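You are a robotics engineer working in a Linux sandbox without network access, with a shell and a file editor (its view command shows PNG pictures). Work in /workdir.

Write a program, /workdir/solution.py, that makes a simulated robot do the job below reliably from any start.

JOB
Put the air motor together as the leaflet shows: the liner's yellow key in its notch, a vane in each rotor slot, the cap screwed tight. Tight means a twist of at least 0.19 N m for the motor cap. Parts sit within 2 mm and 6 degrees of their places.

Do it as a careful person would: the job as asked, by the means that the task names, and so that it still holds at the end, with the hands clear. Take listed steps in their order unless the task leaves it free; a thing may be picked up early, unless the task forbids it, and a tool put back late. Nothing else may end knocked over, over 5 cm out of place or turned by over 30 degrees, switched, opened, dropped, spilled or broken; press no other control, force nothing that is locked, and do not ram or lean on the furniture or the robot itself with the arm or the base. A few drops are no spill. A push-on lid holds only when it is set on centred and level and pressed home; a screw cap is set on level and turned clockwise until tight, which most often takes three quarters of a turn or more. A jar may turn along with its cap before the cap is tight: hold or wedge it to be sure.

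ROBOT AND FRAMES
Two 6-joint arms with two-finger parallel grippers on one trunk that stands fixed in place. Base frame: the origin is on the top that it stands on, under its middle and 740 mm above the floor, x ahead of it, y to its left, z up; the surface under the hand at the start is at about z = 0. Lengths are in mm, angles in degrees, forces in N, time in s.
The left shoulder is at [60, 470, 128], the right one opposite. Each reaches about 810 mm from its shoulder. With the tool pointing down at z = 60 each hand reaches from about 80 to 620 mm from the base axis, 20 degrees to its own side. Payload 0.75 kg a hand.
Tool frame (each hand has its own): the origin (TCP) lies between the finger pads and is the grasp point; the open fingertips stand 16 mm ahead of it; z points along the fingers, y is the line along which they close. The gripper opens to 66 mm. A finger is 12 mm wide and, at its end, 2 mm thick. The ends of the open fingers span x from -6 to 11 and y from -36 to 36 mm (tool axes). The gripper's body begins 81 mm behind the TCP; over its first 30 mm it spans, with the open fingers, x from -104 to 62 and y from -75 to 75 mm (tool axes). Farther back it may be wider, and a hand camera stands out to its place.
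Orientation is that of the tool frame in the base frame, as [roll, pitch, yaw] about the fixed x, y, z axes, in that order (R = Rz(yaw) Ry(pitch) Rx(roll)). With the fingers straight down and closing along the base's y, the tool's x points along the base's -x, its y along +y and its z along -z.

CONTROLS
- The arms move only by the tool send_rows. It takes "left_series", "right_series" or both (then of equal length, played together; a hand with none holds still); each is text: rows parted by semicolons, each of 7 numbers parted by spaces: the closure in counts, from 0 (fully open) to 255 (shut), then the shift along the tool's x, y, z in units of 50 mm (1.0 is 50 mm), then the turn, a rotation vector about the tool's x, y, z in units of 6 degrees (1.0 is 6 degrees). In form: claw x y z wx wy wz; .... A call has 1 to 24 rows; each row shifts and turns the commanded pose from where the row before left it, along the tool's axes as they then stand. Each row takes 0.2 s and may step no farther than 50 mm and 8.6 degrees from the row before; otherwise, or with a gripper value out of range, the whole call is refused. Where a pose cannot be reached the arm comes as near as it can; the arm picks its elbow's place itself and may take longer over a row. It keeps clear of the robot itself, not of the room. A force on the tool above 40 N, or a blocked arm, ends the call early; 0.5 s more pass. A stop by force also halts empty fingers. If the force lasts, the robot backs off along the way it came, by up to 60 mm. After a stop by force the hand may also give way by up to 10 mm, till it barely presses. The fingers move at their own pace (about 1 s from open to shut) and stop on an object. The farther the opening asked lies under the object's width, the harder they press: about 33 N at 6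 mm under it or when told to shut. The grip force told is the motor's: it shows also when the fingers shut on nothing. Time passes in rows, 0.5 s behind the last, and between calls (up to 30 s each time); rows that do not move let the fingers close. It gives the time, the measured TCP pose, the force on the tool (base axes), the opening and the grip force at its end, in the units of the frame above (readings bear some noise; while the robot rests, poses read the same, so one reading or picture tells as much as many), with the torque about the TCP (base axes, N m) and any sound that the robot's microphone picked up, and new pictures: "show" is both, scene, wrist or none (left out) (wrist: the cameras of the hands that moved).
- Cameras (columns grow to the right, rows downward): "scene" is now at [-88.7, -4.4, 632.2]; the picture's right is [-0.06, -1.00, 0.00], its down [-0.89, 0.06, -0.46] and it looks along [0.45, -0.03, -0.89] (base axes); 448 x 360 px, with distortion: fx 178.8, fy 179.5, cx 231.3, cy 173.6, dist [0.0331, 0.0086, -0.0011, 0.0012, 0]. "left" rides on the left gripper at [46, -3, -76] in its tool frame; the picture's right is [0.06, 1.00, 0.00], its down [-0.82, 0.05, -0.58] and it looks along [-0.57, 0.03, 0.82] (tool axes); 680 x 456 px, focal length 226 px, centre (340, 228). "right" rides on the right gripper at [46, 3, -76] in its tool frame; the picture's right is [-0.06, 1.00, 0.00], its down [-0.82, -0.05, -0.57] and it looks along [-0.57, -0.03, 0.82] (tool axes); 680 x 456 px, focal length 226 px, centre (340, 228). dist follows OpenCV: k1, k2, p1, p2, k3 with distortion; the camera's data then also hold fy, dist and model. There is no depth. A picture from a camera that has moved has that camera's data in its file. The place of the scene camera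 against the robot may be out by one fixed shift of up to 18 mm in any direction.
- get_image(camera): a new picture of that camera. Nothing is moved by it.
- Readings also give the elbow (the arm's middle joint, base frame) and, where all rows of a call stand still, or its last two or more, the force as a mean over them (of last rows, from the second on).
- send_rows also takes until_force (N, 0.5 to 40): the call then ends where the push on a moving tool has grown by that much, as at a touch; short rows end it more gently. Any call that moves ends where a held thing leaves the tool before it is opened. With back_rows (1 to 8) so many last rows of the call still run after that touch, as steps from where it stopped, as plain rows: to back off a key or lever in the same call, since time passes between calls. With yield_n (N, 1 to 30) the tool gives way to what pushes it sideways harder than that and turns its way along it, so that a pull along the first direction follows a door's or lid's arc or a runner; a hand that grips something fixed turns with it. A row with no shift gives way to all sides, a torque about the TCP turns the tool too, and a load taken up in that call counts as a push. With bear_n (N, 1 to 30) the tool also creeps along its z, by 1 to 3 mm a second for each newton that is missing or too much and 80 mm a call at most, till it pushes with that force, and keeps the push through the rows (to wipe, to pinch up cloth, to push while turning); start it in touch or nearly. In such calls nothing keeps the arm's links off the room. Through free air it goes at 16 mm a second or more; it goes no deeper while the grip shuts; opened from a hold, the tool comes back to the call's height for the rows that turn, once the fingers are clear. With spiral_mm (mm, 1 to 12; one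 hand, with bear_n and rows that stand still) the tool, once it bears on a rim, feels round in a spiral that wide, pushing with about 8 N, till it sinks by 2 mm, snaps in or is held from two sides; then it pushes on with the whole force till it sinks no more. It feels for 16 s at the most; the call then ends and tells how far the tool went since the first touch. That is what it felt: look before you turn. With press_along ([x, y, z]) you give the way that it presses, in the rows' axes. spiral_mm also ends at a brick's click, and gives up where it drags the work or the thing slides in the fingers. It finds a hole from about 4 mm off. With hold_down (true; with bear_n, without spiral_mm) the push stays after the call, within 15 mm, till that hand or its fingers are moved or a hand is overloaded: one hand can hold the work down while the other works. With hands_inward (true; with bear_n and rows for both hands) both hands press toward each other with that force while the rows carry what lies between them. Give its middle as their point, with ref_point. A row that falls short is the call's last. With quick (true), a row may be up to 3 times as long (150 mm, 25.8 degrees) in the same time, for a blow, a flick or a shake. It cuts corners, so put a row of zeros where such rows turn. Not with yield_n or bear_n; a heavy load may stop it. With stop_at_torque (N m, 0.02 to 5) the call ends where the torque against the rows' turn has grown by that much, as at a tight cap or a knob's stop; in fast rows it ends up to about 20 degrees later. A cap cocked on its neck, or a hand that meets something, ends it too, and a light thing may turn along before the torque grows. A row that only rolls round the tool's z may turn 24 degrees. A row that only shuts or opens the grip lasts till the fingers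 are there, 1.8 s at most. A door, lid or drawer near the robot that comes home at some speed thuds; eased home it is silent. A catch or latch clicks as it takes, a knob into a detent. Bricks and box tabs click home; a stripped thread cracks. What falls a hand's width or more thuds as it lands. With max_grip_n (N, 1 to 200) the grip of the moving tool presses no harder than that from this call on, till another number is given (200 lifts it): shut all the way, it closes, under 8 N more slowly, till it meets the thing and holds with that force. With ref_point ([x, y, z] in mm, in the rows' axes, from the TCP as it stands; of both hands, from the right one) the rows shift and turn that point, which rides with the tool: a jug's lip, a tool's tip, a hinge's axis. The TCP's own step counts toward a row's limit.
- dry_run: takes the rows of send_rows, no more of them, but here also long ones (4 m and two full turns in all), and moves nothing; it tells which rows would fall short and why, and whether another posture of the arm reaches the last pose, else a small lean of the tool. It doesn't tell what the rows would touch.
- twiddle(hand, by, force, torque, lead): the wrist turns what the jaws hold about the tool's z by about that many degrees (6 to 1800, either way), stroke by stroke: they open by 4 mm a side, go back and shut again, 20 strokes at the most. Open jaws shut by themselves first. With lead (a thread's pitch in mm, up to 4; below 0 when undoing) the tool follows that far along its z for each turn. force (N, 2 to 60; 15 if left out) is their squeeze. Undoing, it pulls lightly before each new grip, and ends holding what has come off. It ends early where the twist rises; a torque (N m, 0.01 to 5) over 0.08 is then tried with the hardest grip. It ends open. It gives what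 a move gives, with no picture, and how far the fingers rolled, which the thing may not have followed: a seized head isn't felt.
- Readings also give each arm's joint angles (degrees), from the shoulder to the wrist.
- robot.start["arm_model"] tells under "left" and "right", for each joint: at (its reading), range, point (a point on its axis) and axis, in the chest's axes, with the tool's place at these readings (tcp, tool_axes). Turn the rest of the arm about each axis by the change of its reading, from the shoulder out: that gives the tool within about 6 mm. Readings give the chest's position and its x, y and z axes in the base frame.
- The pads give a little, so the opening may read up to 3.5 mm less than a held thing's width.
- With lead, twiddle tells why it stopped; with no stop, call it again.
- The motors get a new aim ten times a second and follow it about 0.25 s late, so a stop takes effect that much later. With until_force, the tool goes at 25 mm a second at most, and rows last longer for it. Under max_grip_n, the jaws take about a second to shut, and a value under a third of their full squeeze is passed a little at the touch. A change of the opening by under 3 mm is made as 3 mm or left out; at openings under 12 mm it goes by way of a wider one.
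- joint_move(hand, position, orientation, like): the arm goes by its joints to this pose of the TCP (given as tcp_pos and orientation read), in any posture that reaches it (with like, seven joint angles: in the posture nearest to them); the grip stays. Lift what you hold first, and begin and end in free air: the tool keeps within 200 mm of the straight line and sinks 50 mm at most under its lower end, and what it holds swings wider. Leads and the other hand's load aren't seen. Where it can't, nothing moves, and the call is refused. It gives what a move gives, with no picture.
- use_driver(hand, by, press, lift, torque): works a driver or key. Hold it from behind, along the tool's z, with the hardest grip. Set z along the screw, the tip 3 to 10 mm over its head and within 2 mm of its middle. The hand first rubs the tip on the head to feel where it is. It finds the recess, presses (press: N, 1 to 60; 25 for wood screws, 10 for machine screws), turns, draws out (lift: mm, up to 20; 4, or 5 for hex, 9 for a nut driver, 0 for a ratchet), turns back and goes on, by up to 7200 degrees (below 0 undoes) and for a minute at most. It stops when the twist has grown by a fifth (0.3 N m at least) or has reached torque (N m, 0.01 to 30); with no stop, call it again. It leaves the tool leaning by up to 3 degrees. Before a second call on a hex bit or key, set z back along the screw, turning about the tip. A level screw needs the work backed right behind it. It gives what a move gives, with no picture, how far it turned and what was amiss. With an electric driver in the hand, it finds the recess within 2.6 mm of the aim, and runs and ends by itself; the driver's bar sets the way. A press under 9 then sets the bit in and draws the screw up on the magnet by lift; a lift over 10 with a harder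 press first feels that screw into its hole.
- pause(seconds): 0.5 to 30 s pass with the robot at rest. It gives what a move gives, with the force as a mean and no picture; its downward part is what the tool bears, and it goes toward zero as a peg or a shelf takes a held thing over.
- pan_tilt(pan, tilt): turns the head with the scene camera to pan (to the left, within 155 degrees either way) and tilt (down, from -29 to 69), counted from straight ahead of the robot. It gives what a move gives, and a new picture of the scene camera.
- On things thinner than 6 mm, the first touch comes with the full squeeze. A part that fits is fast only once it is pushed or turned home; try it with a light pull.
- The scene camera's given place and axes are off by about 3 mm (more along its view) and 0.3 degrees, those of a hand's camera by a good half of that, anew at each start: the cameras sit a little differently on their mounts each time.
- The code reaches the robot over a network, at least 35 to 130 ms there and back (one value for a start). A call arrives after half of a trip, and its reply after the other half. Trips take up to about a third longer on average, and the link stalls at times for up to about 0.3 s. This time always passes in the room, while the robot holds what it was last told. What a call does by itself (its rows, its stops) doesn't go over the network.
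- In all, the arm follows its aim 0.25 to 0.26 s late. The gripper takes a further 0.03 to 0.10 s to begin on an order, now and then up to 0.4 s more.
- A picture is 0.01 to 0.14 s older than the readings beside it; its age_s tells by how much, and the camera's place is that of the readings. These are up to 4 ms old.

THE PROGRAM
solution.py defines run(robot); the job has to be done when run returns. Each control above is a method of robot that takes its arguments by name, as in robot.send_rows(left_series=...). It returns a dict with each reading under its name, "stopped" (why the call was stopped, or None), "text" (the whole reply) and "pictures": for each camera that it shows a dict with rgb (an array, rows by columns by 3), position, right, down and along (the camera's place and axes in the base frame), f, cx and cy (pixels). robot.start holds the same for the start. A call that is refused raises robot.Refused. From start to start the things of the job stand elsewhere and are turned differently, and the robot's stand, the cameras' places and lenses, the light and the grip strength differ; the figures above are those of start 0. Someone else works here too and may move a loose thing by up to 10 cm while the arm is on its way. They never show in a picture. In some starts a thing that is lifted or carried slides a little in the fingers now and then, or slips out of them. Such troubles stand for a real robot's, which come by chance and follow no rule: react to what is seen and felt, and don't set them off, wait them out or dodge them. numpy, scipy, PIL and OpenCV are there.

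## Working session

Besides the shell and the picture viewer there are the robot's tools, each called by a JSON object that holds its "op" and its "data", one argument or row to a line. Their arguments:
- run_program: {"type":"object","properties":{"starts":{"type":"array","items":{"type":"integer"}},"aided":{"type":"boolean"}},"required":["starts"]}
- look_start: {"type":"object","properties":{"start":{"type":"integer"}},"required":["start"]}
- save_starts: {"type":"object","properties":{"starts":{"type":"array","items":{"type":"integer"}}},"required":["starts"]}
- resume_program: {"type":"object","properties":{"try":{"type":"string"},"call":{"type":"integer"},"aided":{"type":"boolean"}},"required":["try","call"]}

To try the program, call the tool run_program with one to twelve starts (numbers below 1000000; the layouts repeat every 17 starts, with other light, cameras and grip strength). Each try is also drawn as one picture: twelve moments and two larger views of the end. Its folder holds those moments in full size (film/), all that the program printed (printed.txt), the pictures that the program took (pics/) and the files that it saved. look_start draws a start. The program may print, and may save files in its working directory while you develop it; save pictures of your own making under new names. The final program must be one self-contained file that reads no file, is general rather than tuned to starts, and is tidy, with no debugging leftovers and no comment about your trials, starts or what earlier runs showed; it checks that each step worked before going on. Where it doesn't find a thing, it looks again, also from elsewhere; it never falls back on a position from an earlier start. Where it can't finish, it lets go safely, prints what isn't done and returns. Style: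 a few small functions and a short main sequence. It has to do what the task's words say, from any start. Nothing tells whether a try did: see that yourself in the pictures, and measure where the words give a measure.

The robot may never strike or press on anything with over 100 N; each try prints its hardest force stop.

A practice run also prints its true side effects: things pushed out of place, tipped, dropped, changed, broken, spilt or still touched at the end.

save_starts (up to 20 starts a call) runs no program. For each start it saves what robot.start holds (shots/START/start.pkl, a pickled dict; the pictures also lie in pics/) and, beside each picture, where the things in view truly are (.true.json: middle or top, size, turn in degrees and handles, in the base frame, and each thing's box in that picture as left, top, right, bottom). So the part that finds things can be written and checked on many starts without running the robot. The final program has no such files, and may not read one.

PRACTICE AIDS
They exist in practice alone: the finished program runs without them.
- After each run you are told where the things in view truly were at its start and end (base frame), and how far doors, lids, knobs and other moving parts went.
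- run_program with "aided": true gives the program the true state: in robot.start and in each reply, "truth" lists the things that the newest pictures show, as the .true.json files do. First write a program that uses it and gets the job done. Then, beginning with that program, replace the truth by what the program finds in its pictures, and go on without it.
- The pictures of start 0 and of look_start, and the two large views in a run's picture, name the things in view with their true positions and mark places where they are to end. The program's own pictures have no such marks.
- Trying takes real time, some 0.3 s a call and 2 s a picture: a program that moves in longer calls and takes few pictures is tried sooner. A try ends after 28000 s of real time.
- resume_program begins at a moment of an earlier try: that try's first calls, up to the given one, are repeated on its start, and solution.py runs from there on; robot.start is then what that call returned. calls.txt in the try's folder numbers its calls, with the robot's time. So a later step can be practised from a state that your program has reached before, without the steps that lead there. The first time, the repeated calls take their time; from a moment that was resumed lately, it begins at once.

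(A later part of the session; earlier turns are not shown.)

```bash
cd /workdir && ls src dev runs | head -120 && wc -l src/*.py && cat src/60_work.py
```

```text
dev:
build.sh
cal.py
cnt.py
crops.py
drag.tpl
drop.py
ends.py
fall.py
final_039.py
final_044.py
final_049.py
fing.py
fing2.py
fit1.py
gate.py
heldtest.py
heldtest2.py
hmodel.py
housings.json
inside.py
insp.py
jm.py
key.py
kin.py
off.py
pl.py
pmodel.py
q.py
q169.py
q2.py
radial.py
radial2.py
reach.py
reach2.py
refuse.py
res.py
res.tpl
rot.py
rot2.py
rot3.py
sab.py
show.py
src_026
src_034
src_040
src_044
src_049
src_052
sum.py
surv.py
survall.py
t1.py
t2.py
t3.py
t4.py
t5.py
tail.py
tq.py
tr.sh
under.py
under2.py
util.py
vane.py
vanes.py
vm2.py
vmeas.py
w2.py
w243.py
why.py
z.py

runs:
002_start1
003_start0
004_start0
005_start3
006_start3
007_start3
008_start3
009_start3
010_start3
011_start3
012_start3
013_start3
014_start0
014_start12
014_start16
014_start5
014_start6
014_start7
015_start0
015_start1
015_start16
015_start2
015_start4
015_start9
016_start0
016_start33
017_start50
018_start3
019_start3
020_start3
021_start3
022_start0
022_start12
022_start16
022_start7
023_start0
023_start15
023_start16
023_start7
024_start18
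024_start20
024_start22
024_start25
024_start29
024_start33
025_start0
025_start15
   78 src/00_head.py
  188 src/10_arm.py
  210 src/20_see.py
  127 src/30_shapes.py
   93 src/40_calib.py
  166 src/45_survey.py
  170 src/50_plan.py
  507 src/60_work.py
 1539 total
# ------------------------------------------------------------------ close looks

def move_along(things, pose):
    """Notes a new pose for the first thing. The others ride with it."""
    move = pose @ inv(things[0].pose)
    for thing in things:
        if thing.pose is not None:
            thing.pose = move @ thing.pose


def sight_block(bench, view, reach):
    block, others = bench.block, bench.things(bench.block)
    guess = best_match(BLOCK, block.pose @ turn(2, np.array([-3, 0, 3]) * DEG), grid(reach, 1.5), [view], 1.5, others)[1]
    seen = fit(BLOCK, guess, [view], doubt(3, 1.5, 0.1, 3), others)
    trace('  block', round(seen.share, 2), gap(seen.pose, block.pose) * U)
    if seen.share > 0.6:
        move_along(bench.loose([block, *bench.vanes]), seen.pose)


def sight_motor(bench, view, *held):
    """Finds out where this hand sees the housing, and how the rotor is turned in it."""
    housing, rotor = bench.housing, bench.rotor
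    seen = fit(HOUSING, housing.pose, [view], doubt(0.7, 0.7, 0.02, 0.2), [*bench.things(housing), *held])
    trace('  housing', round(seen.share, 2), gap(seen.pose, housing.pose) * U)
    if seen.share > 0.5:
        move_along([housing, *bench.fitted], seen.pose)
    if rotor in bench.fitted and bench.plate not in (*bench.fitted, *held):
        others, steps = [*bench.things(rotor), *held], 11 if len(bench.fitted) == 1 else 5
        guesses = rotor.pose @ turn(2, np.arange(-steps, steps + 1) * 4 * DEG)
        guess = best_match(ROTOR, guesses, grid(1, 1), [view], 1.2, others)[1]
        seen = fit(ROTOR, guess, [view], doubt(0.7, 0.3, 0.1, 5), others)
        trace('  rotor', round(seen.share, 2), gap(seen.pose, rotor.pose) * U)
        if seen.share > 0.45:
            vanes = [vane for vane in bench.vanes if vane in bench.fitted]
            move_along([rotor, *vanes], rotor.pose @ turn(2, gap(seen.pose, rotor.pose)[5]))


def lose(thing, why):
    """Counts a part as missing, so that it is looked for anew."""
    thing.misses.append(middle(thing))
    thing.pose = None
    raise Trouble(why)


def accept(thing, seen, least):
    if seen.share < least:
        lose(thing, f"the {thing.shape.name} is not where it was")
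    thing.pose = seen.pose


def look_around(bench, point):
    """Close pictures of a point from three sides."""
    arm, views = bench.nearest_arm(point), []
    arm.grip(OPEN)
    for yaw in (0, -110, 110, 55, -55):
        q = viewpoints(arm, [*point[:2], max(point[2], 20)], yaw, 20, 95)
        q = q[crowding(bench, arm, q, OPEN, []) < 2]
        if len(q) and len(views) < 3:
            travel(bench, arm, arm.tool(q[0]))
            views.append(arm.look())
            trace('  around', yaw, shown(arm, 'around', []))
    return views


def likeliest(shape, guesses, shifts, views, others):
    """The best fit near any of these guesses, either way up, and wherever a liner's key points."""
    guesses = [pose for _, pose in matches(shape, guesses, shifts, views, 2.0, others)[:6]]
    if shape.name not in EITHER_WAY_UP:
        guesses.append(guesses[0] @ turned_over(shape))
    if shape is LINER:
        guesses += [best_match(KEY, guess @ spins(3), grid(2, 1), views, 1.2, others)[1] for guess in guesses[::6]]
    fits = [fit(shape, guess, views, doubt(3, 1, 2 if aslant(guess, 3) else 0.3, 10), others, FAR_FIT)
            for guess in guesses]
    trace('   fits', np.array([f.share for f in fits]), [int(f.proof) for f in fits])
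    return max(fits, key=lambda seen: seen.proof)


def inspect(bench, thing):
    """Finds out how a loose part stands, lies or leans on something."""
    shape, others = thing.shape, bench.things(thing)
    try:
        views = [] if shape is VANE else look_around(bench, midpoint(thing))
    except Trouble as trouble:
        lose(thing, trouble)
    if not views:
        return
    rests = shift(*middle(thing)) @ shape.rests if on_table(thing) else []
    seen = likeliest(shape, [thing.pose, *rests], grid(24, 2), views, others)
    if seen.share < 0.6:
        pivot = shift(*midpoint(Thing(shape, seen.pose)))
        leaning = likeliest(shape, pivot @ LEANS @ inv(pivot) @ seen.pose, grid(10, 2, (0, 4, 8, 12)), views, others)
        seen = leaning if leaning.share > seen.share + 0.1 else seen
    trace('  inspect', shape.name, np.array([seen.share]), seen.proof, gap(seen.pose, thing.pose) * U, 'tilt', round(tilt(seen.pose) / DEG), shown(bench.nearest_arm(middle(thing)), 'inspect', [(shape, seen.pose)], look=True))
    accept(thing, seen, 0.35)


def sight(bench, arm, thing, reach):
    """Finds out where this hand sees a loose part, within that reach of where it is expected."""
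    view, shape, others = arm.look(), thing.shape, bench.things(thing)
    if shape is VANE:
        sight_block(bench, view, 2 * reach)
    guess = best_match(shape, [thing.pose], grid(reach, 0.75), [view], 1.2, others)[1]
    spread = doubt(1, 0.4, 0.5, 0.5) if shape is VANE else doubt(3, 1, 1.5 if aslant(guess) else 0.3, 5)
    seen = fit(shape, guess, [view], spread, others)
    trace('  sight', shape.name, round(seen.share, 2), gap(seen.pose, thing.pose) * U, shown(arm, 'sight', [(shape, seen.pose)]))
    accept(thing, seen, 0.38)


def sight_held(bench, thing):
    """Finds out how the part sits in the fingers, in which it may have slid or swivelled."""
    arm, shape, others = thing.arm, thing.shape, bench.things()
    view, tool = arm.look(), arm.tool()
    if not holds(arm, thing.width):
        raise Trouble(f"the {shape.name} has slipped out")
    steps = [1, 0.5, 1, 0, 0, 0] if shape is VANE else [1.5, 0.5, 1.5, 0.6 * DEG, 3 * DEG, 2 * DEG]
    spread = np.diag(steps) @ np.kron(np.eye(2), tool[:3, :3].T)
    seen = fit(shape, tool @ thing.held, [view], spread, others)
    if shape is not VANE:  # a vane shows edge-on, which tells no more than where its end is
        slips = tool @ PAD @ turn(1, np.arange(-24, 25, 4) * DEG) @ inv(PAD) @ thing.held
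        guesses = matches(shape, slips, grid(8, 1)[:, [0, 2, 1]] @ tool[:3, :3].T, [view], 1.5, others)
        slipped = max((fit(shape, guess, [view], spread, others) for _, guess in guesses), key=lambda one: one.proof)
        seen = slipped if slipped.proof > seen.proof + 20 else seen
    trace('  held', shape.name, round(seen.share, 2), gap(inv(tool) @ seen.pose, thing.held) * U, 'w', arm.width(), shown(arm, 'held', [(shape, seen.pose)]))
    if shape is not VANE and seen.share < 0.3:
        raise Trouble(f"the {shape.name} can't be made out in the fingers")
    thing.held, thing.pose = inv(tool) @ seen.pose, seen.pose
    return view


def seated(bench, arm, thing):
    """Whether a part that was let go shows in its seat. If not, notes where it shows instead."""
    view, heights = arm.look(), np.arange(-2, 16, 0.5)
    sight_motor(bench, view)
    score, pose = best_match(thing.shape, [thing.pose], grid(0.7, 0.7, heights), [view], 1.0, bench.things(thing))
    trace(' done', thing.shape.name, round(score, 2), 'height', round(pose[2, 3] - thing.pose[2, 3], 1), shown(arm, 'done', [(thing.shape, thing.pose)]))
    if score > 0.2 and (thing.shape is VANE or pose[2, 3] <= thing.pose[2, 3] + 5):
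        return True
    thing.pose = pose
    return False


# ------------------------------------------------------------------ taking a part

def holds(arm, width):
    return arm.claw == 255 and max(width - 4.5, 0.9) < arm.width() < width + 2


def find(bench, thing):
    if thing.pose is None or not all_in_place(bench):
        survey(bench)
    if thing.pose is None:
        raise Trouble(f"the {thing.shape.name} was not found")
    inspect(bench, thing)


def just_above(thing, grip):
    """The tool's pose for a grip, raised until the fingers are clear of the part."""
    shape = thing.shape
    return shift(z=shape.width / 2 + 15 if aslant(thing.pose) else shape.top - shape.hold + 6) @ thing.pose @ grip


def approach(bench, thing, goals):
    """Brings an open hand above a part, looking and planning until both agree. Gives the hand and its grip."""
    for looks in range(6):
        if looks < 4:
            cost, arm, thing.pose, grip, thing.width = plan(bench, thing, thing.pose, goals)
        if np.isinf(cost):
            lose(thing, f"no hand can get at the {thing.shape.name}")
        stand = arm.backed(just_above(thing, grip), RUN_UP)
        trace(' plan', thing.shape.name, round(cost, 2), arm.side, 'lean', round(np.arcsin(stand[2, 0]) / -DEG), 'q', arm.solve(thing.pose @ grip) / DEG)
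        if looks and norm(gap(stand, arm.tool(arm.aim)) * [1, 1, 0.3, 40, 40, 40]) < 12:
            return arm, grip
        arm.grip(opening(thing.width))
        travel(bench, arm, stand)
        sight(bench, arm, thing, 6)
    raise Trouble(f"the {thing.shape.name} won't show clearly")


def close_in(bench, arm, thing, grip):
    """Whether the open fingers got down round the part, after a last look from just above it."""
    for _ in range(3):
        run_down(arm, just_above(thing, grip), PAD[:, 3])
        sight(bench, arm, thing, 3)
        trace('  above', gap(just_above(thing, grip), arm.tool()) * U)
        if norm(gap(thing.pose @ grip, arm.tool())[:2]) < 3:
            return arm.ease(thing.pose @ grip, PAD[:, 3])[2] > -2.5
        rise(arm)
    return False


def take(bench, thing, goals):
    arm, grip = approach(bench, thing, goals)
    if not close_in(bench, arm, thing, grip):
        raise Trouble(f"the fingers did not get round the {thing.shape.name}")
    arm.grip(0)
    trace('  grip', arm.width(), arm.reading[arm.side + '_grip_force'], gap(arm.tool(), thing.pose @ grip) * U)
    if not holds(arm, thing.width):
        raise Trouble(f"the fingers missed the {thing.shape.name}")
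    held = inv(arm.tool()) @ thing.pose
    off_middle = carry(held, centre(thing.shape)[None])[0, 1]
    thing.arm, thing.held = arm, shift(y=-off_middle) @ held
    if on_table(thing):
        thing.taken_from = thing.pose
    arm.lift(28)
    view = sight_held(bench, thing)
    if thing.shape is VANE:
        sight_block(bench, view, 9)


# ------------------------------------------------------------------ putting a part

ENTRY = {"rotor": 9.8, "liner": 33.5, "vane": 33.4, "end plate": 9.2, "cap": 34}  # how far above its seat a part enters
RELEASE = {"rotor": 0, "liner": 0, "vane": 14, "end plate": 0, "cap": -1}  # and how far above it the fingers open


def seats(bench, thing):
    """The poses in which a part may end."""
    housing = bench.housing.pose
    if thing.shape is ROTOR:  # slots aslant to the arm that brings the vanes, so that it can lean along each
        slants = turn(2, bearing(bench.arms[0], housing[:, 3]) + np.array([38, 45, 52]) * DEG)[:, None] @ QUARTERS
        return shift(*housing[:3, 3] + [0, 0, FLOOR - 9.8]) @ slants.reshape(-1, 4, 4)
    if thing.shape is LINER:
        return housing @ shift(z=FLOOR) @ spins(360)
    if thing.shape is VANE:
        return bench.rotor.pose @ QUARTERS[bench.vanes.index(thing)] @ shift(11.9, 0, 9.8) @ spins(180)
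    if thing.shape is PLATE:
        return housing @ shift(z=LINER_TOP) @ spins(15)
    return housing @ shift(z=CAP_ON) @ spins(15)


def line_up(bench, thing):
    """Brings the held part to just above where it enters, and gives its seat."""
    arm, above = thing.arm, shift(z=ENTRY[thing.shape.name] + 2)
    for _ in range(3):
        rise(arm)
        travel(bench, arm, arm.backed(above @ best_goal(bench, thing, seats(bench, thing)) @ inv(thing.held), RUN_UP))
        sight_motor(bench, sight_held(bench, thing), thing)
        seat = best_goal(bench, thing, seats(bench, thing))
        run_down(arm, above @ seat @ inv(thing.held), thing.held[:, 3])
        sight_held(bench, thing)
        miss = gap(above @ seat, thing.pose)
        trace('  gate', miss * U, 'q', arm.joints() / DEG)
        if norm(miss[:2]) < 1.3 and norm(miss[3:]) < 2.5 * DEG:
            break
    return seat


def lower(bench, thing, pose, tolerance=3):
    """Eases the held part down to a pose, with a wiggle if it catches, and stops pressing there."""
    arm, goal, point = thing.arm, pose @ inv(thing.held), thing.held[:, 3]
    lag, free = arm.aim - arm.joints(), arm.sag()
    if arm.ease(goal, point)[2] < -tolerance:
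        trace('  WIGGLE', shown(arm, 'wiggle', [(thing.shape, pose)], look=True))
        arm.wiggle(8 * DEG)
        arm.ease(goal, point, free + 13 - arm.sag())
        sight_held(bench, thing)
        if gap(pose, thing.pose)[2] < -tolerance:
            raise Trouble(f"the {thing.shape.name} does not go in")
    arm.play([arm.joints() + lag])


def let_go(thing, pose):
    arm, thing.arm, thing.pose = thing.arm, None, pose
    arm.grip(min(thing.width + 12, OPEN))
    arm.lift(34)


def set_down(bench, thing, pose):
    """Puts the held part on the table, by touch."""
    arm, gate = thing.arm, shift(z=16) @ pose @ inv(thing.held)
    travel(bench, arm, arm.backed(gate, RUN_UP))
    run_down(arm, gate, thing.held[:, 3])
    lower(bench, thing, shift(z=-2) @ pose, np.inf)
    let_go(thing, pose)
    park(arm)


def put_back(bench, things):
    """Sets down whichever of these things is still held: where it came from, or where there is more room."""
    for thing in things:
        if thing.arm is not None:
            thing.pose = thing.taken_from
            moves = [np.eye(4)] if thing.shape is VANE else [np.eye(4), *roomy_moves(bench, thing)]
            set_down(bench, thing, best_goal(bench, thing, np.array(moves) @ thing.pose))


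def relocate(bench, thing, moves):
    take(bench, thing, lambda pose: moves @ pose)
    set_down(bench, thing, best_goal(bench, thing, moves @ thing.taken_from))


def make_room(bench, thing):
    """Moves other parts away from one that no hand can get at."""
    for other in bench.loose([bench.cap, bench.plate, bench.liner]):
        near = other is not thing and other.pose is not None and norm(middle(other) - middle(thing)) < 100
        if near and np.isinf(plan(bench, thing, thing.pose, lambda pose: pose[None]).effort):
            inspect(bench, other)
            relocate(bench, other, roomy_moves(bench, other))
            find(bench, thing)


def fetch(bench, thing, goals):
    """Takes a part for one of these goals, by way of a better spot if it lies awkwardly."""
    if thing.shape is not VANE and plan(bench, thing, thing.pose, lambda _: goals).effort > AWKWARD:
        relocate(bench, thing, stopovers(bench, thing, lambda _: goals))
        inspect(bench, thing)
    take(bench, thing, lambda _: goals)


def tip(bench, thing, angle):
    """Sets a part down tipped by this angle: upright, on its side or upside down."""
    length = 2 * centre(thing.shape)[2]
    height = thing.shape.width if angle == 90 else length
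    rests = tipped(angle, height / 2, length, roomy_spots(bench, thing), spins(15))
    fetch(bench, thing, rests)
    set_down(bench, thing, best_goal(bench, thing, rests))
    inspect(bench, thing)


def install(bench, thing):
    """Takes a part to its seat. One that has fallen over is first stood up, by quarter turns."""
    put_back(bench, [other for other in bench.parts if other is not thing])
    if thing.arm is None:
        find(bench, thing)
        make_room(bench, thing)
        for _ in range(4):
            if thing.shape.name not in EITHER_WAY_UP and tilt(thing.pose) > 45 * DEG:
                tip(bench, thing, 0 if aslant(thing.pose) else 90)
        fetch(bench, thing, seats(bench, thing))
    arm, seat = thing.arm, line_up(bench, thing)
    lower(bench, thing, shift(z=RELEASE[thing.shape.name]) @ seat)
    let_go(thing, seat)
    bench.fitted.append(thing)
    if not seated(bench, arm, thing):
        bench.fitted.remove(thing)
        inspect(bench, thing)
        take(bench, thing, lambda _: seats(bench, thing))
        raise Trouble(f"the {thing.shape.name} did not sit right")
    park(arm)


# ------------------------------------------------------------------ drawing the vanes in

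def easiest(bench, poses, width):
    """The arm that gets most easily to one of these poses over the motor, and the number of that pose."""
    costs = np.array([effort(bench, arm, poses, width, bench.fitted) + detour(arm, poses) for arm in bench.arms])
    if np.isinf(costs.min()):
        raise Trouble("no hand can get at the vanes")
    side, number = np.unravel_index(costs.argmin(), costs.shape)
    return bench.arms[side], number


def vane_radii(bench):
    """How far the middle of each vane lies from the rotor's axis, by its brown top as seen from straight above."""
    poses = bench.housing.pose @ shift(z=LINER_TOP + 125) @ spins(15) @ downward(0, -12 * DEG) @ shift(-46, 0, 76)
    arm, number = easiest(bench, poses, OPEN)
    arm.grip(OPEN)
    travel(bench, arm, poses[number])
    view = arm.look()
    sight_motor(bench, view)
    seen = fit(ROTOR, bench.rotor.pose, [view], doubt(0.7, 0.3, 0.1, 5), bench.things(bench.rotor))
    radii = np.arange(10.5, 16, 0.1)
    tops = seen.pose @ QUARTERS[:, None, None] @ shift(radii[:, None] + np.linspace(-4.6, 4.6, 24), 0, VANE_TOP)
    brown = [cv2.remap(view.image[..., RED], np.float32(view.project(top[..., :3, 3])), None, cv2.INTER_LINEAR)
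             for top in tops]
    trace(' RADII', arm.side, radii[np.sum(brown, -1).argmax(-1)], round(seen.share, 2), round(np.mean(brown, -1).max(-1).min(), 2), shown(arm, 'radii', [(ROTOR, seen.pose)]), inner_truth(arm))
    return radii[np.sum(brown, -1).argmax(-1)]


def draw_in(bench, quarter, radius):
    """Sets the shut fingertips on a vane and draws it into its slot. They lean so as to press on its outer end,
    or it would tip instead of sliding."""
    rotor, spot = bench.rotor, quarter @ shift(radius + 4.8, 0, VANE_TOP)
    leans = turn(1, np.array([8, 14, 20]) * DEG)[:, None]
    touches = (spot @ leans @ shift(-5) @ downward([0, np.pi]) @ inv(PAD)).reshape(-1, 4, 4)
    arm, number = easiest(bench, rotor.pose @ touches, 0)
    arm.grip(OPEN)
    travel(bench, arm, arm.backed(shift(z=14) @ rotor.pose @ touches[number], RUN_UP))
    sight_motor(bench, arm.look())
    touch, slot, corner = rotor.pose @ touches[number], rotor.pose @ quarter, inv(touches[number]) @ spot[:, 3]
    arm.grip(0)
    run_down(arm, shift(z=14) @ touch, corner)
    lag = arm.aim - arm.joints()
    arm.ease(shift(z=-3) @ touch, corner, 3)
    trace('  DOWN', arm.side, number, round(np.degrees(heading(slot))), (inv(slot) @ arm.tool() @ corner)[:3], arm.reading[arm.side + '_force'])
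    for _ in range(9):
        if (inv(slot) @ arm.tool() @ corner)[0] > 15.3:
            arm.slide(-1.5 * slot[:3, 0])
            trace('  drag', (inv(slot) @ arm.tool() @ corner)[:3], arm.reading[arm.side + '_force'])
    arm.play([arm.joints() + lag])
    trace('  END', (inv(slot) @ arm.tool() @ corner)[:3], arm.reading[arm.side + '_force'])
    arm.lift(30)
    trace('  UP', (inv(slot) @ arm.tool() @ corner)[:3])


def settle_vanes(bench):
    """Vanes bounce as they land, and one that has slid outward is drawn back in."""
    for limit in np.linspace(12.8, 13.5, 8):
        radii = vane_radii(bench)
        if radii.max() <= limit:
            return
        insist(bench, draw_in, QUARTERS[radii.argmax()], radii.max(), tries=2)
    raise Trouble("a vane stays too far out")


# ------------------------------------------------------------------ screwing the cap

def stroke(bench, arm, grip):
    """From where to where the last joint can turn with the hand on the cap."""
    q = np.tile(arm.solve(grip), (29, 1))
    q[:, 5] = np.linspace(-140, 140, 29) * DEG
    free = np.isfinite(effort(bench, arm, arm.tool(q), OPEN, bench.fitted))
    span = max((list(run) for able, run in groupby(range(29), free.item) if able), key=len, default=[])
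    return q[span, 5]


def turn_cap(arm, cap, start, end):
    """Turns the cap, stroke by stroke, until it bears well over the twist that is asked for."""
    for _ in range(int(6 * 360 * DEG / (end - start))):
        idle = abs(arm.roll(start))
        arm.grip(0)
        if not holds(arm, CAP.width):
            raise Trouble("the fingers missed the cap")
        twists = [0]
        while arm.aim[5] < end:
            step = (20 if twists[-1] < 0.1 else 5) * DEG
            twists.append(arm.roll(arm.aim[5] + step) - idle)
            cap.turned += step
            if min(twists[-2:]) > 0.3 or min(twists[-12:]) > 0.22:
                trace('  tight', round(cap.turned / DEG), round(idle, 2), np.array(twists))
                return
        trace('  stroke', _, round(idle, 2), np.array(twists), arm.tool()[:3, 3])
        arm.grip(OPEN)
    raise Trouble("the cap turns without getting tight")


def screw_tight(bench, cap):
    tip = np.array([0, 0, 15, 1])
    arm = bench.nearest_arm(bench.housing.pose[:, 3])
    grips = seats(bench, cap)[0] @ shift(z=CAP.hold) @ downward(np.arange(0, 360, 15) * DEG) @ shift(z=-tip[2])
    span = stroke(bench, arm, grips[0])
    trace(' screw', arm.side, span[[0, -1]] / DEG, arm.solve(grips[0]) / DEG)
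    if len(span) < 7:
        raise Trouble("there is no room to turn the cap")
    grip = grips[np.argmin(np.abs(arm.solve(grips)[:, 5] - span.mean()))]
    arm.grip(OPEN)
    travel(bench, arm, arm.backed(shift(z=21) @ grip, RUN_UP))
    run_down(arm, shift(z=21) @ grip, tip)
    if arm.ease(grip, tip)[2] < -3:
        raise Trouble("the fingers did not get round the cap")
    turn_cap(arm, cap, span[0], span[-1])
    if cap.turned < 180 * DEG:
        arm.roll(span[0])
        cap.turned = 0.0
        raise Trouble("the cap has jammed on its thread")


# ------------------------------------------------------------------ the job

def withdraw(bench):
    """Both hands up and clear, with a part that is still held, or else with open fingers."""
    for arm in bench.arms:
        held = [thing for thing in bench.parts if thing.arm is arm]
        if not held and arm.claw == 255:
            arm.grip(min(arm.width() + 14, OPEN))
        if arm.tool()[2, 3] < 160:
            arm.lift(35)
        park(arm)
        for thing in held:
            if not holds(arm, thing.width):
                thing.arm = thing.pose = None


def insist(bench, step, *arguments, tries=12):
    """Whether a step worked out. After a trouble the hands draw back and try it again."""
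    for arm in bench.arms:
        arm.snags = []
    for attempt in range(tries):
        try:
            if attempt:
                withdraw(bench)
            if attempt % 2 == 0:
                put_back(bench, [bench.rotor, bench.liner, bench.plate, bench.cap])
            step(bench, *arguments)
            return True
        except (Trouble, bench.robot.Refused) as trouble:
            print(f"Trouble: {trouble}.")
            trace('TROUBLE', trouble)
            for arm in bench.arms:
                arm.snags.append(arm.aim)
    return False


def run(robot):
    bench = Bench(robot)
    keep(bench)
    *core, plate, cap = ((f"fit the {part.shape.name}", install, part) for part in bench.parts)
    steps = [("find the housing", calibrate), *core, ("settle the vanes", settle_vanes), plate, cap,
             ("screw the cap tight", screw_tight, bench.cap), ("draw the hands back", withdraw)]
    while steps and insist(bench, *steps[0][1:]):
        steps.pop(0)
    if steps:
        insist(bench, withdraw, tries=2)
        insist(bench, put_back, bench.parts, tries=2)
        print("Not done: " + ", ".join(step[0] for step in steps) + ".")
    else:
        print("The air motor is together and its cap is tight.")
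```

```bash
cd /workdir && cat src/00_head.py src/10_arm.py src/50_plan.py; cat dev/vanes.py; cat dev/tail.py; cat dev/build.sh
```

```text
"""Puts the air motor together: rotor, liner, four vanes, end plate, cap.

Lengths are in mm and angles in radians. Poses are 4 x 4 matrices in the work frame: the base
frame, tied to the bolted housing, against which each arm and its camera are calibrated first.
"""
from collections import namedtuple
from functools import lru_cache
from itertools import groupby, product, takewhile

import cv2
import numpy as np
from scipy.ndimage import binary_fill_holes, distance_transform_edt
from scipy.optimize import least_squares, nnls
from scipy.spatial.transform import Rotation

DEG = np.pi / 180
inv, norm = np.linalg.inv, np.linalg.norm


class Trouble(Exception):
    """A step did not work out."""


# ------------------------------------------------------------------ poses

def turn(axis, angle):
    """The pose, or stack of poses, turned about the x (0), y (1) or z (2) axis."""
    angle = np.asarray(angle, float)
    pose = np.tile(np.eye(4), angle.shape + (1, 1))
    i, j = (axis + 1) % 3, (axis + 2) % 3
    pose[..., i, i] = pose[..., j, j] = np.cos(angle)
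    pose[..., j, i], pose[..., i, j] = np.sin(angle), -np.sin(angle)
    return pose


def shift(x=0.0, y=0.0, z=0.0):
    place = np.stack(np.broadcast_arrays(x, y, z), -1)
    pose = np.tile(np.eye(4), place.shape[:-1] + (1, 1))
    pose[..., :3, 3] = place
    return pose


def carry(pose, points):
    """Points given in a pose's frame, in the frame around it."""
    return points @ np.swapaxes(pose[..., :3, :3], -1, -2) + pose[..., None, :3, 3]


def nudged(pose, step):
    """The pose shifted by step[:3] and turned about its origin by step[3:], in outer axes."""
    new = pose.copy()
    new[:3, :3] = cv2.Rodrigues(np.array(step[3:], float))[0] @ pose[:3, :3]
    new[:3, 3] += step[:3]
    return new


def gap(goal, pose):
    """The step that nudges the pose onto the goal."""
    twist = Rotation.from_matrix(goal[:3, :3] @ pose[:3, :3].T).as_rotvec()
    return np.r_[goal[:3, 3] - pose[:3, 3], twist]


def wrapped(angle, period=2 * np.pi):
    return (angle + period / 2) % period - period / 2


def tilt(pose):
    return np.arccos(np.clip(pose[..., 2, 2], -1, 1))


def aslant(pose, degrees=11.5):
    return np.sin(tilt(pose)) > np.sin(degrees * DEG)


def downward(yaw, lean=0.0):
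    """Fingers down, the camera behind them as seen along yaw, the fingers leaning forward."""
    return turn(2, yaw) @ turn(1, np.pi - np.asarray(lean))


# ------------------------------------------------------------------ arms

ELBOW, FOREARM, HAND = (59.55, 0.0, 300.0), 300.0, 199.8
LOWEST = np.array([-150, -95, 22, -110, 14, -168]) * DEG
HIGHEST = np.array([150, 66, 165, 110, 122, 168]) * DEG
OPEN = 66.1


class Arm:
    """One arm: its kinematics, its calibration and its moves."""

    def __init__(self, robot, side):
        self.robot, self.side, self.reading = robot, side, robot.start
        self.sign = 1 if side == "left" else -1
        self.shoulder = np.add(robot.start["chest position"], robot.start["arm_model"][side]["point"][1])
        self.bias = np.zeros(12)  # joint offsets, shift of the base, turn of the camera
        self.white = np.median(robot.start["pictures"][side]["rgb"][:150], (0, 1))
        self.mount = self.find_mount(robot.start["pictures"][side])
        self.sightings = []  # of the housing, for the calibration
        self.snags = []  # postures in which the current step ran into trouble
        self.claw = 0
        self.aim = self.joints()

    def find_mount(self, picture):
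        """The camera's pose on the tool, corrected by where it sees the fingertips."""
        given = inv(self.read_pose()) @ camera_pose(picture)
        fingers = Shape("fingers", lambda eye: finger_edges(self.width()), [], [])
        views = [View(picture, given, self.white)]
        guess = best_match(fingers, [np.eye(4)], grid(10, 1, np.arange(-10, 11)), views, 1.2)[1]
        return inv(fit(fingers, guess, views, doubt(2, 2), reaches=(4, 3, 2, 2)).pose) @ given

    def links(self, q):
        """The poses of elbow, wrist and tool for one set of joint angles or a stack of them."""
        q = np.moveaxis(q, -1, 0)
        elbow = shift(*self.shoulder) @ turn(2, q[0]) @ turn(1, q[1]) @ shift(*ELBOW) @ turn(1, q[2])
        wrist = elbow @ shift(z=FOREARM) @ turn(2, q[3]) @ turn(1, q[4])
        return elbow, wrist, wrist @ turn(2, q[5]) @ shift(z=HAND)

    def angles(self, pose):
        """The joint angles that read as this pose; NaN out of reach."""
        x, y, z = np.moveaxis(pose[..., :3, 3] - HAND * pose[..., :3, 2] - self.shoulder, -1, 0)
        upper, bend = norm(ELBOW), np.arctan2(ELBOW[0], ELBOW[2])
        with np.errstate(invalid="ignore"):
            fold = np.arccos((x * x + y * y + z * z - upper ** 2 - FOREARM ** 2) / (2 * upper * FOREARM))
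        rise = np.arctan2(np.hypot(x, y), z) - np.arctan2(FOREARM * np.sin(fold), upper + FOREARM * np.cos(fold))
        swing = np.arctan2(y, x)
        rest = turn(1, -rise - fold) @ turn(2, -swing) @ pose
        return np.stack([swing, rise - bend, fold + bend, np.arctan2(rest[..., 1, 2], rest[..., 0, 2]),
                         tilt(rest), np.arctan2(rest[..., 2, 1], -rest[..., 2, 0])], -1)

    def read_pose(self):
        pose = shift(*self.reading[self.side + "_tcp_pos"])
        pose[:3, :3] = Rotation.from_euler("xyz", self.reading[self.side + "_orientation"], True).as_matrix()
        return pose

    def joints(self):
        return self.angles(self.read_pose())

    def width(self):
        return self.reading[self.side + "_gripper_width"]

    def tool(self, q=None, bias=None):
        """Where the tool truly is."""
        q = self.joints() if q is None else q
        bias = self.bias if bias is None else bias
        return shift(*bias[6:9]) @ self.links(q + bias[:6])[2]

    def camera(self, q=None, bias=None):
        bias = self.bias if bias is None else bias
        return self.tool(q, bias) @ nudged(np.eye(4), np.r_[0, 0, 0, bias[9:]]) @ self.mount

    def solve(self, pose):
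        """The joint angles that truly put the tool at this pose."""
        return self.angles(shift(*-self.bias[6:9]) @ pose) - self.bias[:6]

    def swing(self, q):
        """Goes to these joint angles, all joints together; in two halves if that is refused."""
        pose = self.links(self.reachable(q))[2]
        orientation = Rotation.from_matrix(pose[:3, :3]).as_euler("xyz", True)
        like = np.insert(q * [-self.sign, 1, 1, -self.sign, 1, -self.sign], 2, 0) / DEG
        try:
            self.note(q, self.robot.joint_move(hand=self.side, position=pose[:3, 3].tolist(),
                                               orientation=orientation.tolist(), like=like.tolist()))
        except self.robot.Refused:
            trace('REFUSED', self.aim / DEG, q / DEG)
            if norm(q - self.aim) < 30 * DEG:
                raise
            self.swing((self.aim + q) / 2)
            self.swing(q)

    def play(self, aims, **options):
        """Sends one row for each set of joint angles."""
        poses = self.links(self.reachable(np.array([self.aim, *aims])))[2]
        steps = [gap(step, np.eye(4)) for step in inv(poses[:-1]) @ poses[1:]]
        rows = [" ".join(f"{v:.5f}" for v in (self.claw, *step[:3] / 50, *step[3:] / (6 * DEG))) for step in steps]
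        self.note(aims[-1], self.robot.send_rows(**{self.side + "_series": ";".join(rows)}, **options))

    def reachable(self, q):
        if not np.isfinite(q).all():
            raise Trouble(f"the {self.side} arm can't reach that far")
        return q

    def note(self, aim, reading):
        self.aim, self.reading = aim, reading
        if reading["stopped"]:
            self.aim = self.joints()
            raise Trouble(f"the {self.side} arm was {reading['stopped']}")

    def grip(self, width):
        self.claw = round(255 * np.clip(1 - width / OPEN, 0, 1))
        self.play([self.aim])

    def slide(self, move, pace=15.0):
        """Moves the tool's aim by this vector, or as far as it reaches, in rows of this length."""
        rows = int(np.clip(np.ceil(norm(move) / pace), 1, 24))
        way = np.outer(np.arange(1, rows + 1) / rows, move)
        aims = self.solve(shift(*way.T) @ self.tool(self.aim))
        self.play([*takewhile(lambda q: within_limits(q, -2 * DEG), aims)] or [self.aim])

    def backed(self, pose, degrees):
        """The pose, shifted to where base, shoulder and elbow still have these degrees to go."""
        q = self.solve(pose)
        there, before = self.links(np.array([q, q - np.r_[degrees, 0, 0, 0] * DEG]))[1][:, :3, 3]
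        return shift(*before - there) @ pose

    def sag(self):
        """How far the wrist stays above its aim. It grows as the tool presses on something."""
        return np.diff(self.links(np.array([self.aim, self.joints()]))[1][:, 2, 3])[0]

    def ease(self, goal, point, press=9.0):
        """Lowers a point of the tool onto its goal, or until the sag has grown by press, and gives
        what is left. No big joint turns back on the way, so that their play stays out."""
        cone = self.reachable(np.column_stack([(goal - self.backed(goal, joint))[:3, 3] for joint in np.eye(3)]))
        weight, free = np.array([1, 1, 0.3]), self.sag()
        for _ in range(24):
            left = (goal - self.tool())[:3] @ point
            trace('   ease', left, 'push', round(self.sag() - free, 1), self.reading[self.side + '_force'])
            if left[2] > -1.2 or self.sag() > free + press:
                break
            self.slide(cone @ nnls(cone * weight[:, None], left * weight * min(0.65, 4.5 / -left[2]))[0])
        return left

    def lift(self, height):
        """Draws the tool straight up. The joints first take up their play, or it would swing."""
        before, start = self.joints(), self.tool()
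        sense = np.sign(self.solve(shift(z=5) @ start) - before) * [0, 1, 1, 0, 1, 0]
        for _ in range(20):
            stuck = sense * ((self.joints() - before) * sense < 0.08 * DEG)
            if not stuck.any():
                break
            self.play([self.aim + stuck * [0, 0.35, 0.25, 0, 0.15, 0] * DEG])
        trace('   slack', _, gap(self.tool(), start) * U)
        self.slide([0, 0, height], 4)
        trace('   lift', gap(self.tool(), start) * U)

    def wiggle(self, twist):
        """Circles the tool's tip by the wrist, and turns it to and fro by this angle."""
        angle = np.linspace(0, 4 * np.pi, 24)
        width = 0.9 * DEG * np.sin(angle / 4)
        wrist = np.column_stack([width * np.cos(angle), width * np.sin(angle), twist * np.sin(angle / 2)])
        self.play(self.aim + np.pad(wrist, ((0, 0), (3, 0))))

    def roll(self, angle):
        """Turns the last joint alone to this angle, and gives the torque against a clockwise turn."""
        goal = np.r_[self.aim[:5], angle]
        self.play([*np.linspace(self.aim, goal, 2 + int(abs(angle - self.aim[5]) / (21 * DEG)))[1:], goal, goal])
        return -self.read_pose()[:3, 2] @ self.reading[self.side + "_torque"]

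    def look(self):
        """A picture from the hand, with the fingers left out."""
        self.play([self.aim], show="wrist")
        view = View(self.reading["pictures"][self.side], self.camera(), self.white)
        for side in (1, -1):
            view.cover(carry(self.tool(), finger_outline(self.width(), side)), 3)
        return view


def within_limits(q, margin=0.0):
    return np.all((q > LOWEST + margin) & (q < HIGHEST - margin), -1)


def camera_pose(picture):
    pose = shift(*picture["position"])
    axes = np.column_stack([picture["right"], picture["down"], picture["along"]])
    pose[:3, :3] = Rotation.from_matrix(axes).as_matrix()
    return pose


# ------------------------------------------------------------------ planning

PAD = shift(3.5, 0, 15)  # where the fingertips touch, in the tool's frame
RUN_UP, NEAR = (1.2, 4.3, 4.6), (0.35, 1.2, 2.2)  # degrees that base, shoulder and elbow still have to go
AWKWARD = 10  # an effort above which a part is first moved to a better spot
HANDY = ((np.abs(norm(np.abs(CELLS) - [60, 470, 0], axis=-1) - 370) < 110)  # cells at an easy distance from a shoulder
         & (np.abs(CELLS[..., 1]) < 400) & (CELLS[..., 0] > 130))
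Plan = namedtuple("Plan", "effort arm pose grip width")


def midpoint(thing):
    return carry(thing.pose, centre(thing.shape)[None])[0]


def middle(thing):
    """The spot on the table under a part's midpoint."""
    return midpoint(thing) * [1, 1, 0]


def on_table(thing):
    return midpoint(thing)[2] < FLOOR


def hand_points(width):
    """Points on the fingers and points on the gripper's body."""
    back = np.array([0, 7, 15, 25, 40, 60])
    fingers = [np.column_stack([x, side * y, 16 - back]) for side in (1, -1)
               for x in (-1.5 - 0.36 * back, 3.5 + 0 * back, 8.5 + 0.2 * back)
               for y in (width / 2 + 0.1 * back, width / 2 + 2 + 0.445 * back)]
    face = np.stack(np.meshgrid(np.linspace(-104, 62, 8), np.linspace(-75, 75, 7), -81), -1).reshape(-1, 3)
    return np.vstack(fingers), np.vstack([face, face[::3] - [0, 0, 35]])


def collides(bench, points, margin, without):
    hit = points[..., 2] < bench.heights[cells(points)] + margin - 3
    for thing in bench.things():
        if thing not in without:
            hit |= inside(thing.shape, carry(inv(thing.pose), points), margin)
    return hit.any(-1)


def crowding(bench, arm, q, width, without):
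    """A cost for each posture: zero with room to spare, infinite where the arm would hit something."""
    elbow, wrist, tool = arm.links(q + arm.bias[:6])
    fingers, body = (carry(tool, points) for points in hand_points(width))
    limb = np.concatenate([np.linspace(a[:, :3, 3], b[:, :3, 3], 5, axis=1) for a, b in
                           ((elbow, wrist), (wrist, tool @ shift(z=-130)))], 1)
    cost = np.zeros(len(q))
    for room, price in ((0, np.inf), (3, 3), (8, 1)):
        hit = collides(bench, body, 8 + 2 * room, without) | collides(bench, limb, 45 + 2 * room, without)
        cost[hit | collides(bench, fingers + [0, 0, room], 1.5 + room, without)] += price
    return cost


def effort(bench, arm, poses, width, without):
    """What it costs to bring the tool down to each of these poses."""
    flat = poses.reshape(-1, 4, 4)
    q, raised = arm.solve(flat), arm.solve(shift(z=60) @ flat)
    lean, skew, stretch = np.pi - tilt(flat), np.abs(flat[:, 2, 1]), np.maximum(62 * DEG - (q + raised)[:, 2] / 2, 0)
    able, safe = (within_limits(q, spare) & within_limits(raised, spare - 3 * DEG) & (lean + spare < 63 * DEG)
                  & (skew + spare < 12.6 * DEG) for spare in (1 * DEG, 4 * DEG))
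    cost = (lean / (25 * DEG)) ** 2 + (stretch / (15 * DEG)) ** 2 + (q[:, 5] / (200 * DEG)) ** 2 + 8 * ~safe
    cost[able] += crowding(bench, arm, q[able], width, without)
    return np.where(able, cost, np.inf).reshape(poses.shape[:-2])


def detour(arm, poses):
    """A small cost for poses that lie far from where the arm is, or near to where it ran into trouble."""
    apart = norm(arm.solve(poses)[:, None] - [arm.aim, *arm.snags], axis=-1)
    return 0.5 * np.fmin(apart[:, 0], 1) + (apart[:, 1:] < 25 * DEG).sum(1)


def opening(width):
    return min(width + 20, OPEN)


def uphill(pose):
    """The angle round a tipped part's axis at which its side faces up."""
    return np.arctan2(pose[2, 1], pose[2, 0]) if aslant(pose) else 0


def side_grips(shape, pose):
    """Poses of the tool on a part's sides, what speaks against each, and the width that they hold."""
    upper_end = turned_over(shape) if tilt(pose) > 150 * DEG else np.eye(4)
    yaws = np.array([0, np.pi]) if shape is VANE else uphill(pose) + np.arange(0, 360, 15) * DEG
    yaws, leans = (values.ravel() for values in np.meshgrid(yaws, np.arange(-135, 136, 5) * DEG))
    deeper = 8 * np.abs(np.sin(leans)) * (shape is not VANE)
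    hold = shape.hold + deeper * np.cos(leans) + 5 * np.abs(np.sin(leans)) * (shape is PLATE)
    hidden = np.minimum((wrapped(yaws) / (55 * DEG)) ** 4, 12) * (shape is LINER)  # its key should face the camera
    hidden += 2 * (leans < -7 * DEG) * (shape is VANE)
    return upper_end @ shift(z=hold) @ downward(yaws, leans) @ shift(z=deeper) @ inv(PAD), hidden, shape.width


def end_grips(shape, pose):
    """The same for the ends of a lying part: on the rotor's shaft, or on the upper wall of the others."""
    lying = shift(*centre(shape)) @ turn(2, uphill(pose)) @ turn(1, 90 * DEG)
    yaws, leans = (values.ravel() * DEG for values in np.meshgrid([-90, 90], np.arange(-40, 41, 5)))
    deeper = 5 if shape is ROTOR else 10 - shape.width / 2
    return lying @ downward(yaws, leans) @ shift(z=deeper) @ inv(PAD), 15, 2 * centre(shape)[2]


def plan(bench, thing, start, goals):
    """The best hand and grip for taking a thing from a start to one of the poses that goals(start) gives."""
    best = Plan(np.inf, None, start, None, None)
    flipped = [start @ turned_over(thing.shape)] if thing.shape.name in EITHER_WAY_UP else []
    for grips, arm, pose in product((side_grips, end_grips), bench.arms, [start, *flipped]):
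        options, cost, width = grips(thing.shape, pose)
        cost = cost + effort(bench, arm, pose @ options, opening(width), [thing]) + detour(arm, pose @ options)
        for k in np.argsort(cost):
            if cost[k] < best.effort:
                total = cost[k] + goal_effort(bench, arm, thing, goals(pose) @ options[k], width).min()
                if total < best.effort:
                    best = Plan(total, arm, pose, options[k], width)
    return best


def goal_effort(bench, arm, thing, poses, width):
    return effort(bench, arm, poses, width + 10, [thing, *bench.fitted])


def best_goal(bench, thing, goals):
    """The one of these poses to which the held part is brought most easily."""
    tools = goals @ inv(thing.held)
    costs = goal_effort(bench, thing.arm, thing, tools, thing.width) + detour(thing.arm, tools)
    if np.isinf(costs.min()):
        raise Trouble(f"the {thing.shape.name} can't be put down as it is held")
    return goals[costs.argmin()]


def roomy_spots(bench, thing):
    """Poses on the table at which a part can be set down, turned every way."""
    room, poses = depth(~footprints(bench.things(thing), 0) & (bench.heights == 0)) * HANDY, []
    for _ in range(4):
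        spot = CELLS[np.unravel_index(room.argmax(), room.shape)]
        room[norm(CELLS - spot, axis=-1) < 120] = 0
        poses.extend(shift(*spot) @ spins(30))
    return np.array(poses)


def roomy_moves(bench, thing):
    return roomy_spots(bench, thing) @ shift(*-middle(thing))


def stopovers(bench, thing, goals):
    """Moves across the table after which the part is more easily taken to its goals."""
    moves = roomy_moves(bench, thing)
    efforts = np.array([plan(bench, thing, move @ thing.pose, goals).effort for move in moves])
    trace(' stopovers', efforts.reshape(4, -1).min(1), np.array(moves)[::12] @ [*middle(thing), 1])
    return moves[efforts <= efforts.min() + 0.7]


def travel(bench, arm, goal):
    """Up, across and down to a pose, with the other arm out of the way."""
    park(bench.arms[arm is bench.arms[0]])
    if norm(gap(goal, arm.tool(arm.aim)) * [1, 1, 0, 100, 100, 100]) > 30:
        rise(arm)
        way = np.linspace(arm.aim, arm.solve(hover(arm, goal)), 12)
        if np.isinf(crowding(bench, arm, way, arm.width(), []).sum()):
            arm.swing(arm.solve(shift(280, 250 * arm.sign, 270) @ downward(-40 * DEG * arm.sign)))
        arm.swing(way[-1])
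    arm.swing(arm.solve(goal))


def run_down(arm, gate, point):
    """By way of the run-up to a pose, with all big joints turning one way."""
    arm.swing(arm.solve(arm.backed(gate, RUN_UP)))
    arm.slide((arm.backed(gate, NEAR) - arm.tool(arm.aim))[:3, 3], 14)
    return arm.ease(gate, point)




# ---- only as far as the vanes, which are put in too far out (development only)
_seats = seats
def seats(bench, thing):
    if thing.shape is VANE:
        return bench.rotor.pose @ QUARTERS[bench.vanes.index(thing)] @ shift((14.3, 13.4, 12.2, 12.9)[bench.vanes.index(thing)], 0, 9.8) @ spins(180)
    return _seats(bench, thing)
def _run(robot):
    bench = Bench(robot); keep(bench)
    insist(bench, calibrate)
    for part in bench.parts[:6]:
        if not insist(bench, install, part): return
    print(insist(bench, settle_vanes, tries=1))


# ---- development only
import pickle, time, traceback
np.set_printoptions(precision=2, suppress=True, linewidth=220)
U = np.array([1, 1, 1, 57.3, 57.3, 57.3]); LOG = []; STATE = {}
def heading(pose):
    return np.arctan2(pose[..., 1, 0], pose[..., 0, 0])
def trace(*a):
    with open('trace.txt', 'a') as f: print(STATE.get('n', 0), *a, file=f)
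def keep(bench): STATE['bench'] = bench
def shown(arm, tag, items, look=False):
    if True:
        r = arm.reading | arm.robot.get_image(camera=arm.side) if look else arm.reading; t = r.get('truth', []); B = STATE['bench']
        LOG.append([arm.side, tag, {k: v for k, v in r.items() if k != 'pictures'} | {'pictures': {arm.side: dict(r['pictures'][arm.side], rgb=cv2.imencode('.png', r['pictures'][arm.side]['rgb'])[1])}},
                    [(s.name, p) for s, p in items], [(t.shape.name, t.pose) for t in B.things()], STATE.get('n', 0)])
    key = {'rotor': 'slotted', 'vane': 'vane', 'end plate': 'plate'}.get(items[0][0].name, items[0][0].name) if items else 'zzz'
    c = items[0][1][:3, 3] if items else None
    t = [x for x in t if key in x['name']]
    if items and key == 'vane': t = sorted([x for x in t if 'block' not in x['name']], key=lambda x: norm(np.array(x['centre'][:2]) - c[:2]))[:1] + [x for x in t if 'block' in x['name']]
    return ' '.join(f"T{[int(v) for v in x['centre']]} y{x['yaw']:.0f} t{x['tilt']}" for x in t)
def inner_truth(arm):
    t = arm.reading.get('truth', []); B = STATE['bench']; H = B.housing.pose; c = np.round((H[:2, 3] - [45, 0]) / 50) * 50 + [45, 0]
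    V = [x for x in t if x['name'] == 'rotor vane']
    if not V: return ''
    near = [max(V, key=lambda x: (x['centre'][:2] - c) @ p[:2, 0]) for p in B.rotor.pose @ QUARTERS]
    return 'TRUE ' + str(np.array([norm(x['centre'][:2] - c) for x in near])) + ' skew ' + str([int(wrapped(x['yaw'] - r['yaw'], 90)) for x in near for r in t if r['name'] == 'slotted rotor']) + str([(int(x['centre'][0] - c[0]), int(x['centre'][1] - c[1]), int(x['centre'][2]), int(x['yaw'])) for x in t if x['name'] in ('cylinder liner', 'slotted rotor')])
class Counted:
    def __init__(s, r): s.r = r; s.start = r.start; s.Refused = r.Refused
    def __getattr__(s, k):
        def call(**a):
            STATE['n'] = STATE.get('n', 0) + 1
            t = time.time()
            try: return getattr(s.r, k)(**a)
            finally: STATE['t'] = STATE.get('t', 0) + time.time() - t
        return call
_run = run
def run(robot):
    t = time.time()
    try: _run(Counted(robot))
    except Exception: trace(traceback.format_exc()); raise
    finally:
        B = STATE['bench']; trace('end', round(time.time() - t), 'robot', round(STATE['t']))
        pickle.dump((robot.start, LOG, B.housing.pose, [(A.bias, A.mount) for A in B.arms]), open('log.pkl', 'wb'))
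#!/bin/bash
# build.sh dev|final
cd /workdir
python3 - "$1" <<'P'
import glob,sys,re
s='\n\n'.join(open(f).read().rstrip('\n')+'\n' for f in sorted(glob.glob('src/*.py')))
if sys.argv[1]!='final': s+=open('dev/tail.py').read()+(open('dev/'+sys.argv[1]+'.py').read() if sys.argv[1]!='dev' else '')
else: s=''.join(l for l in s.splitlines(True) if not re.match(r'\s*(trace|keep)\(',l))
compile(s,'solution.py','exec');open('solution.py','w').write(s);print(len(s.splitlines()),'lines')
P
```

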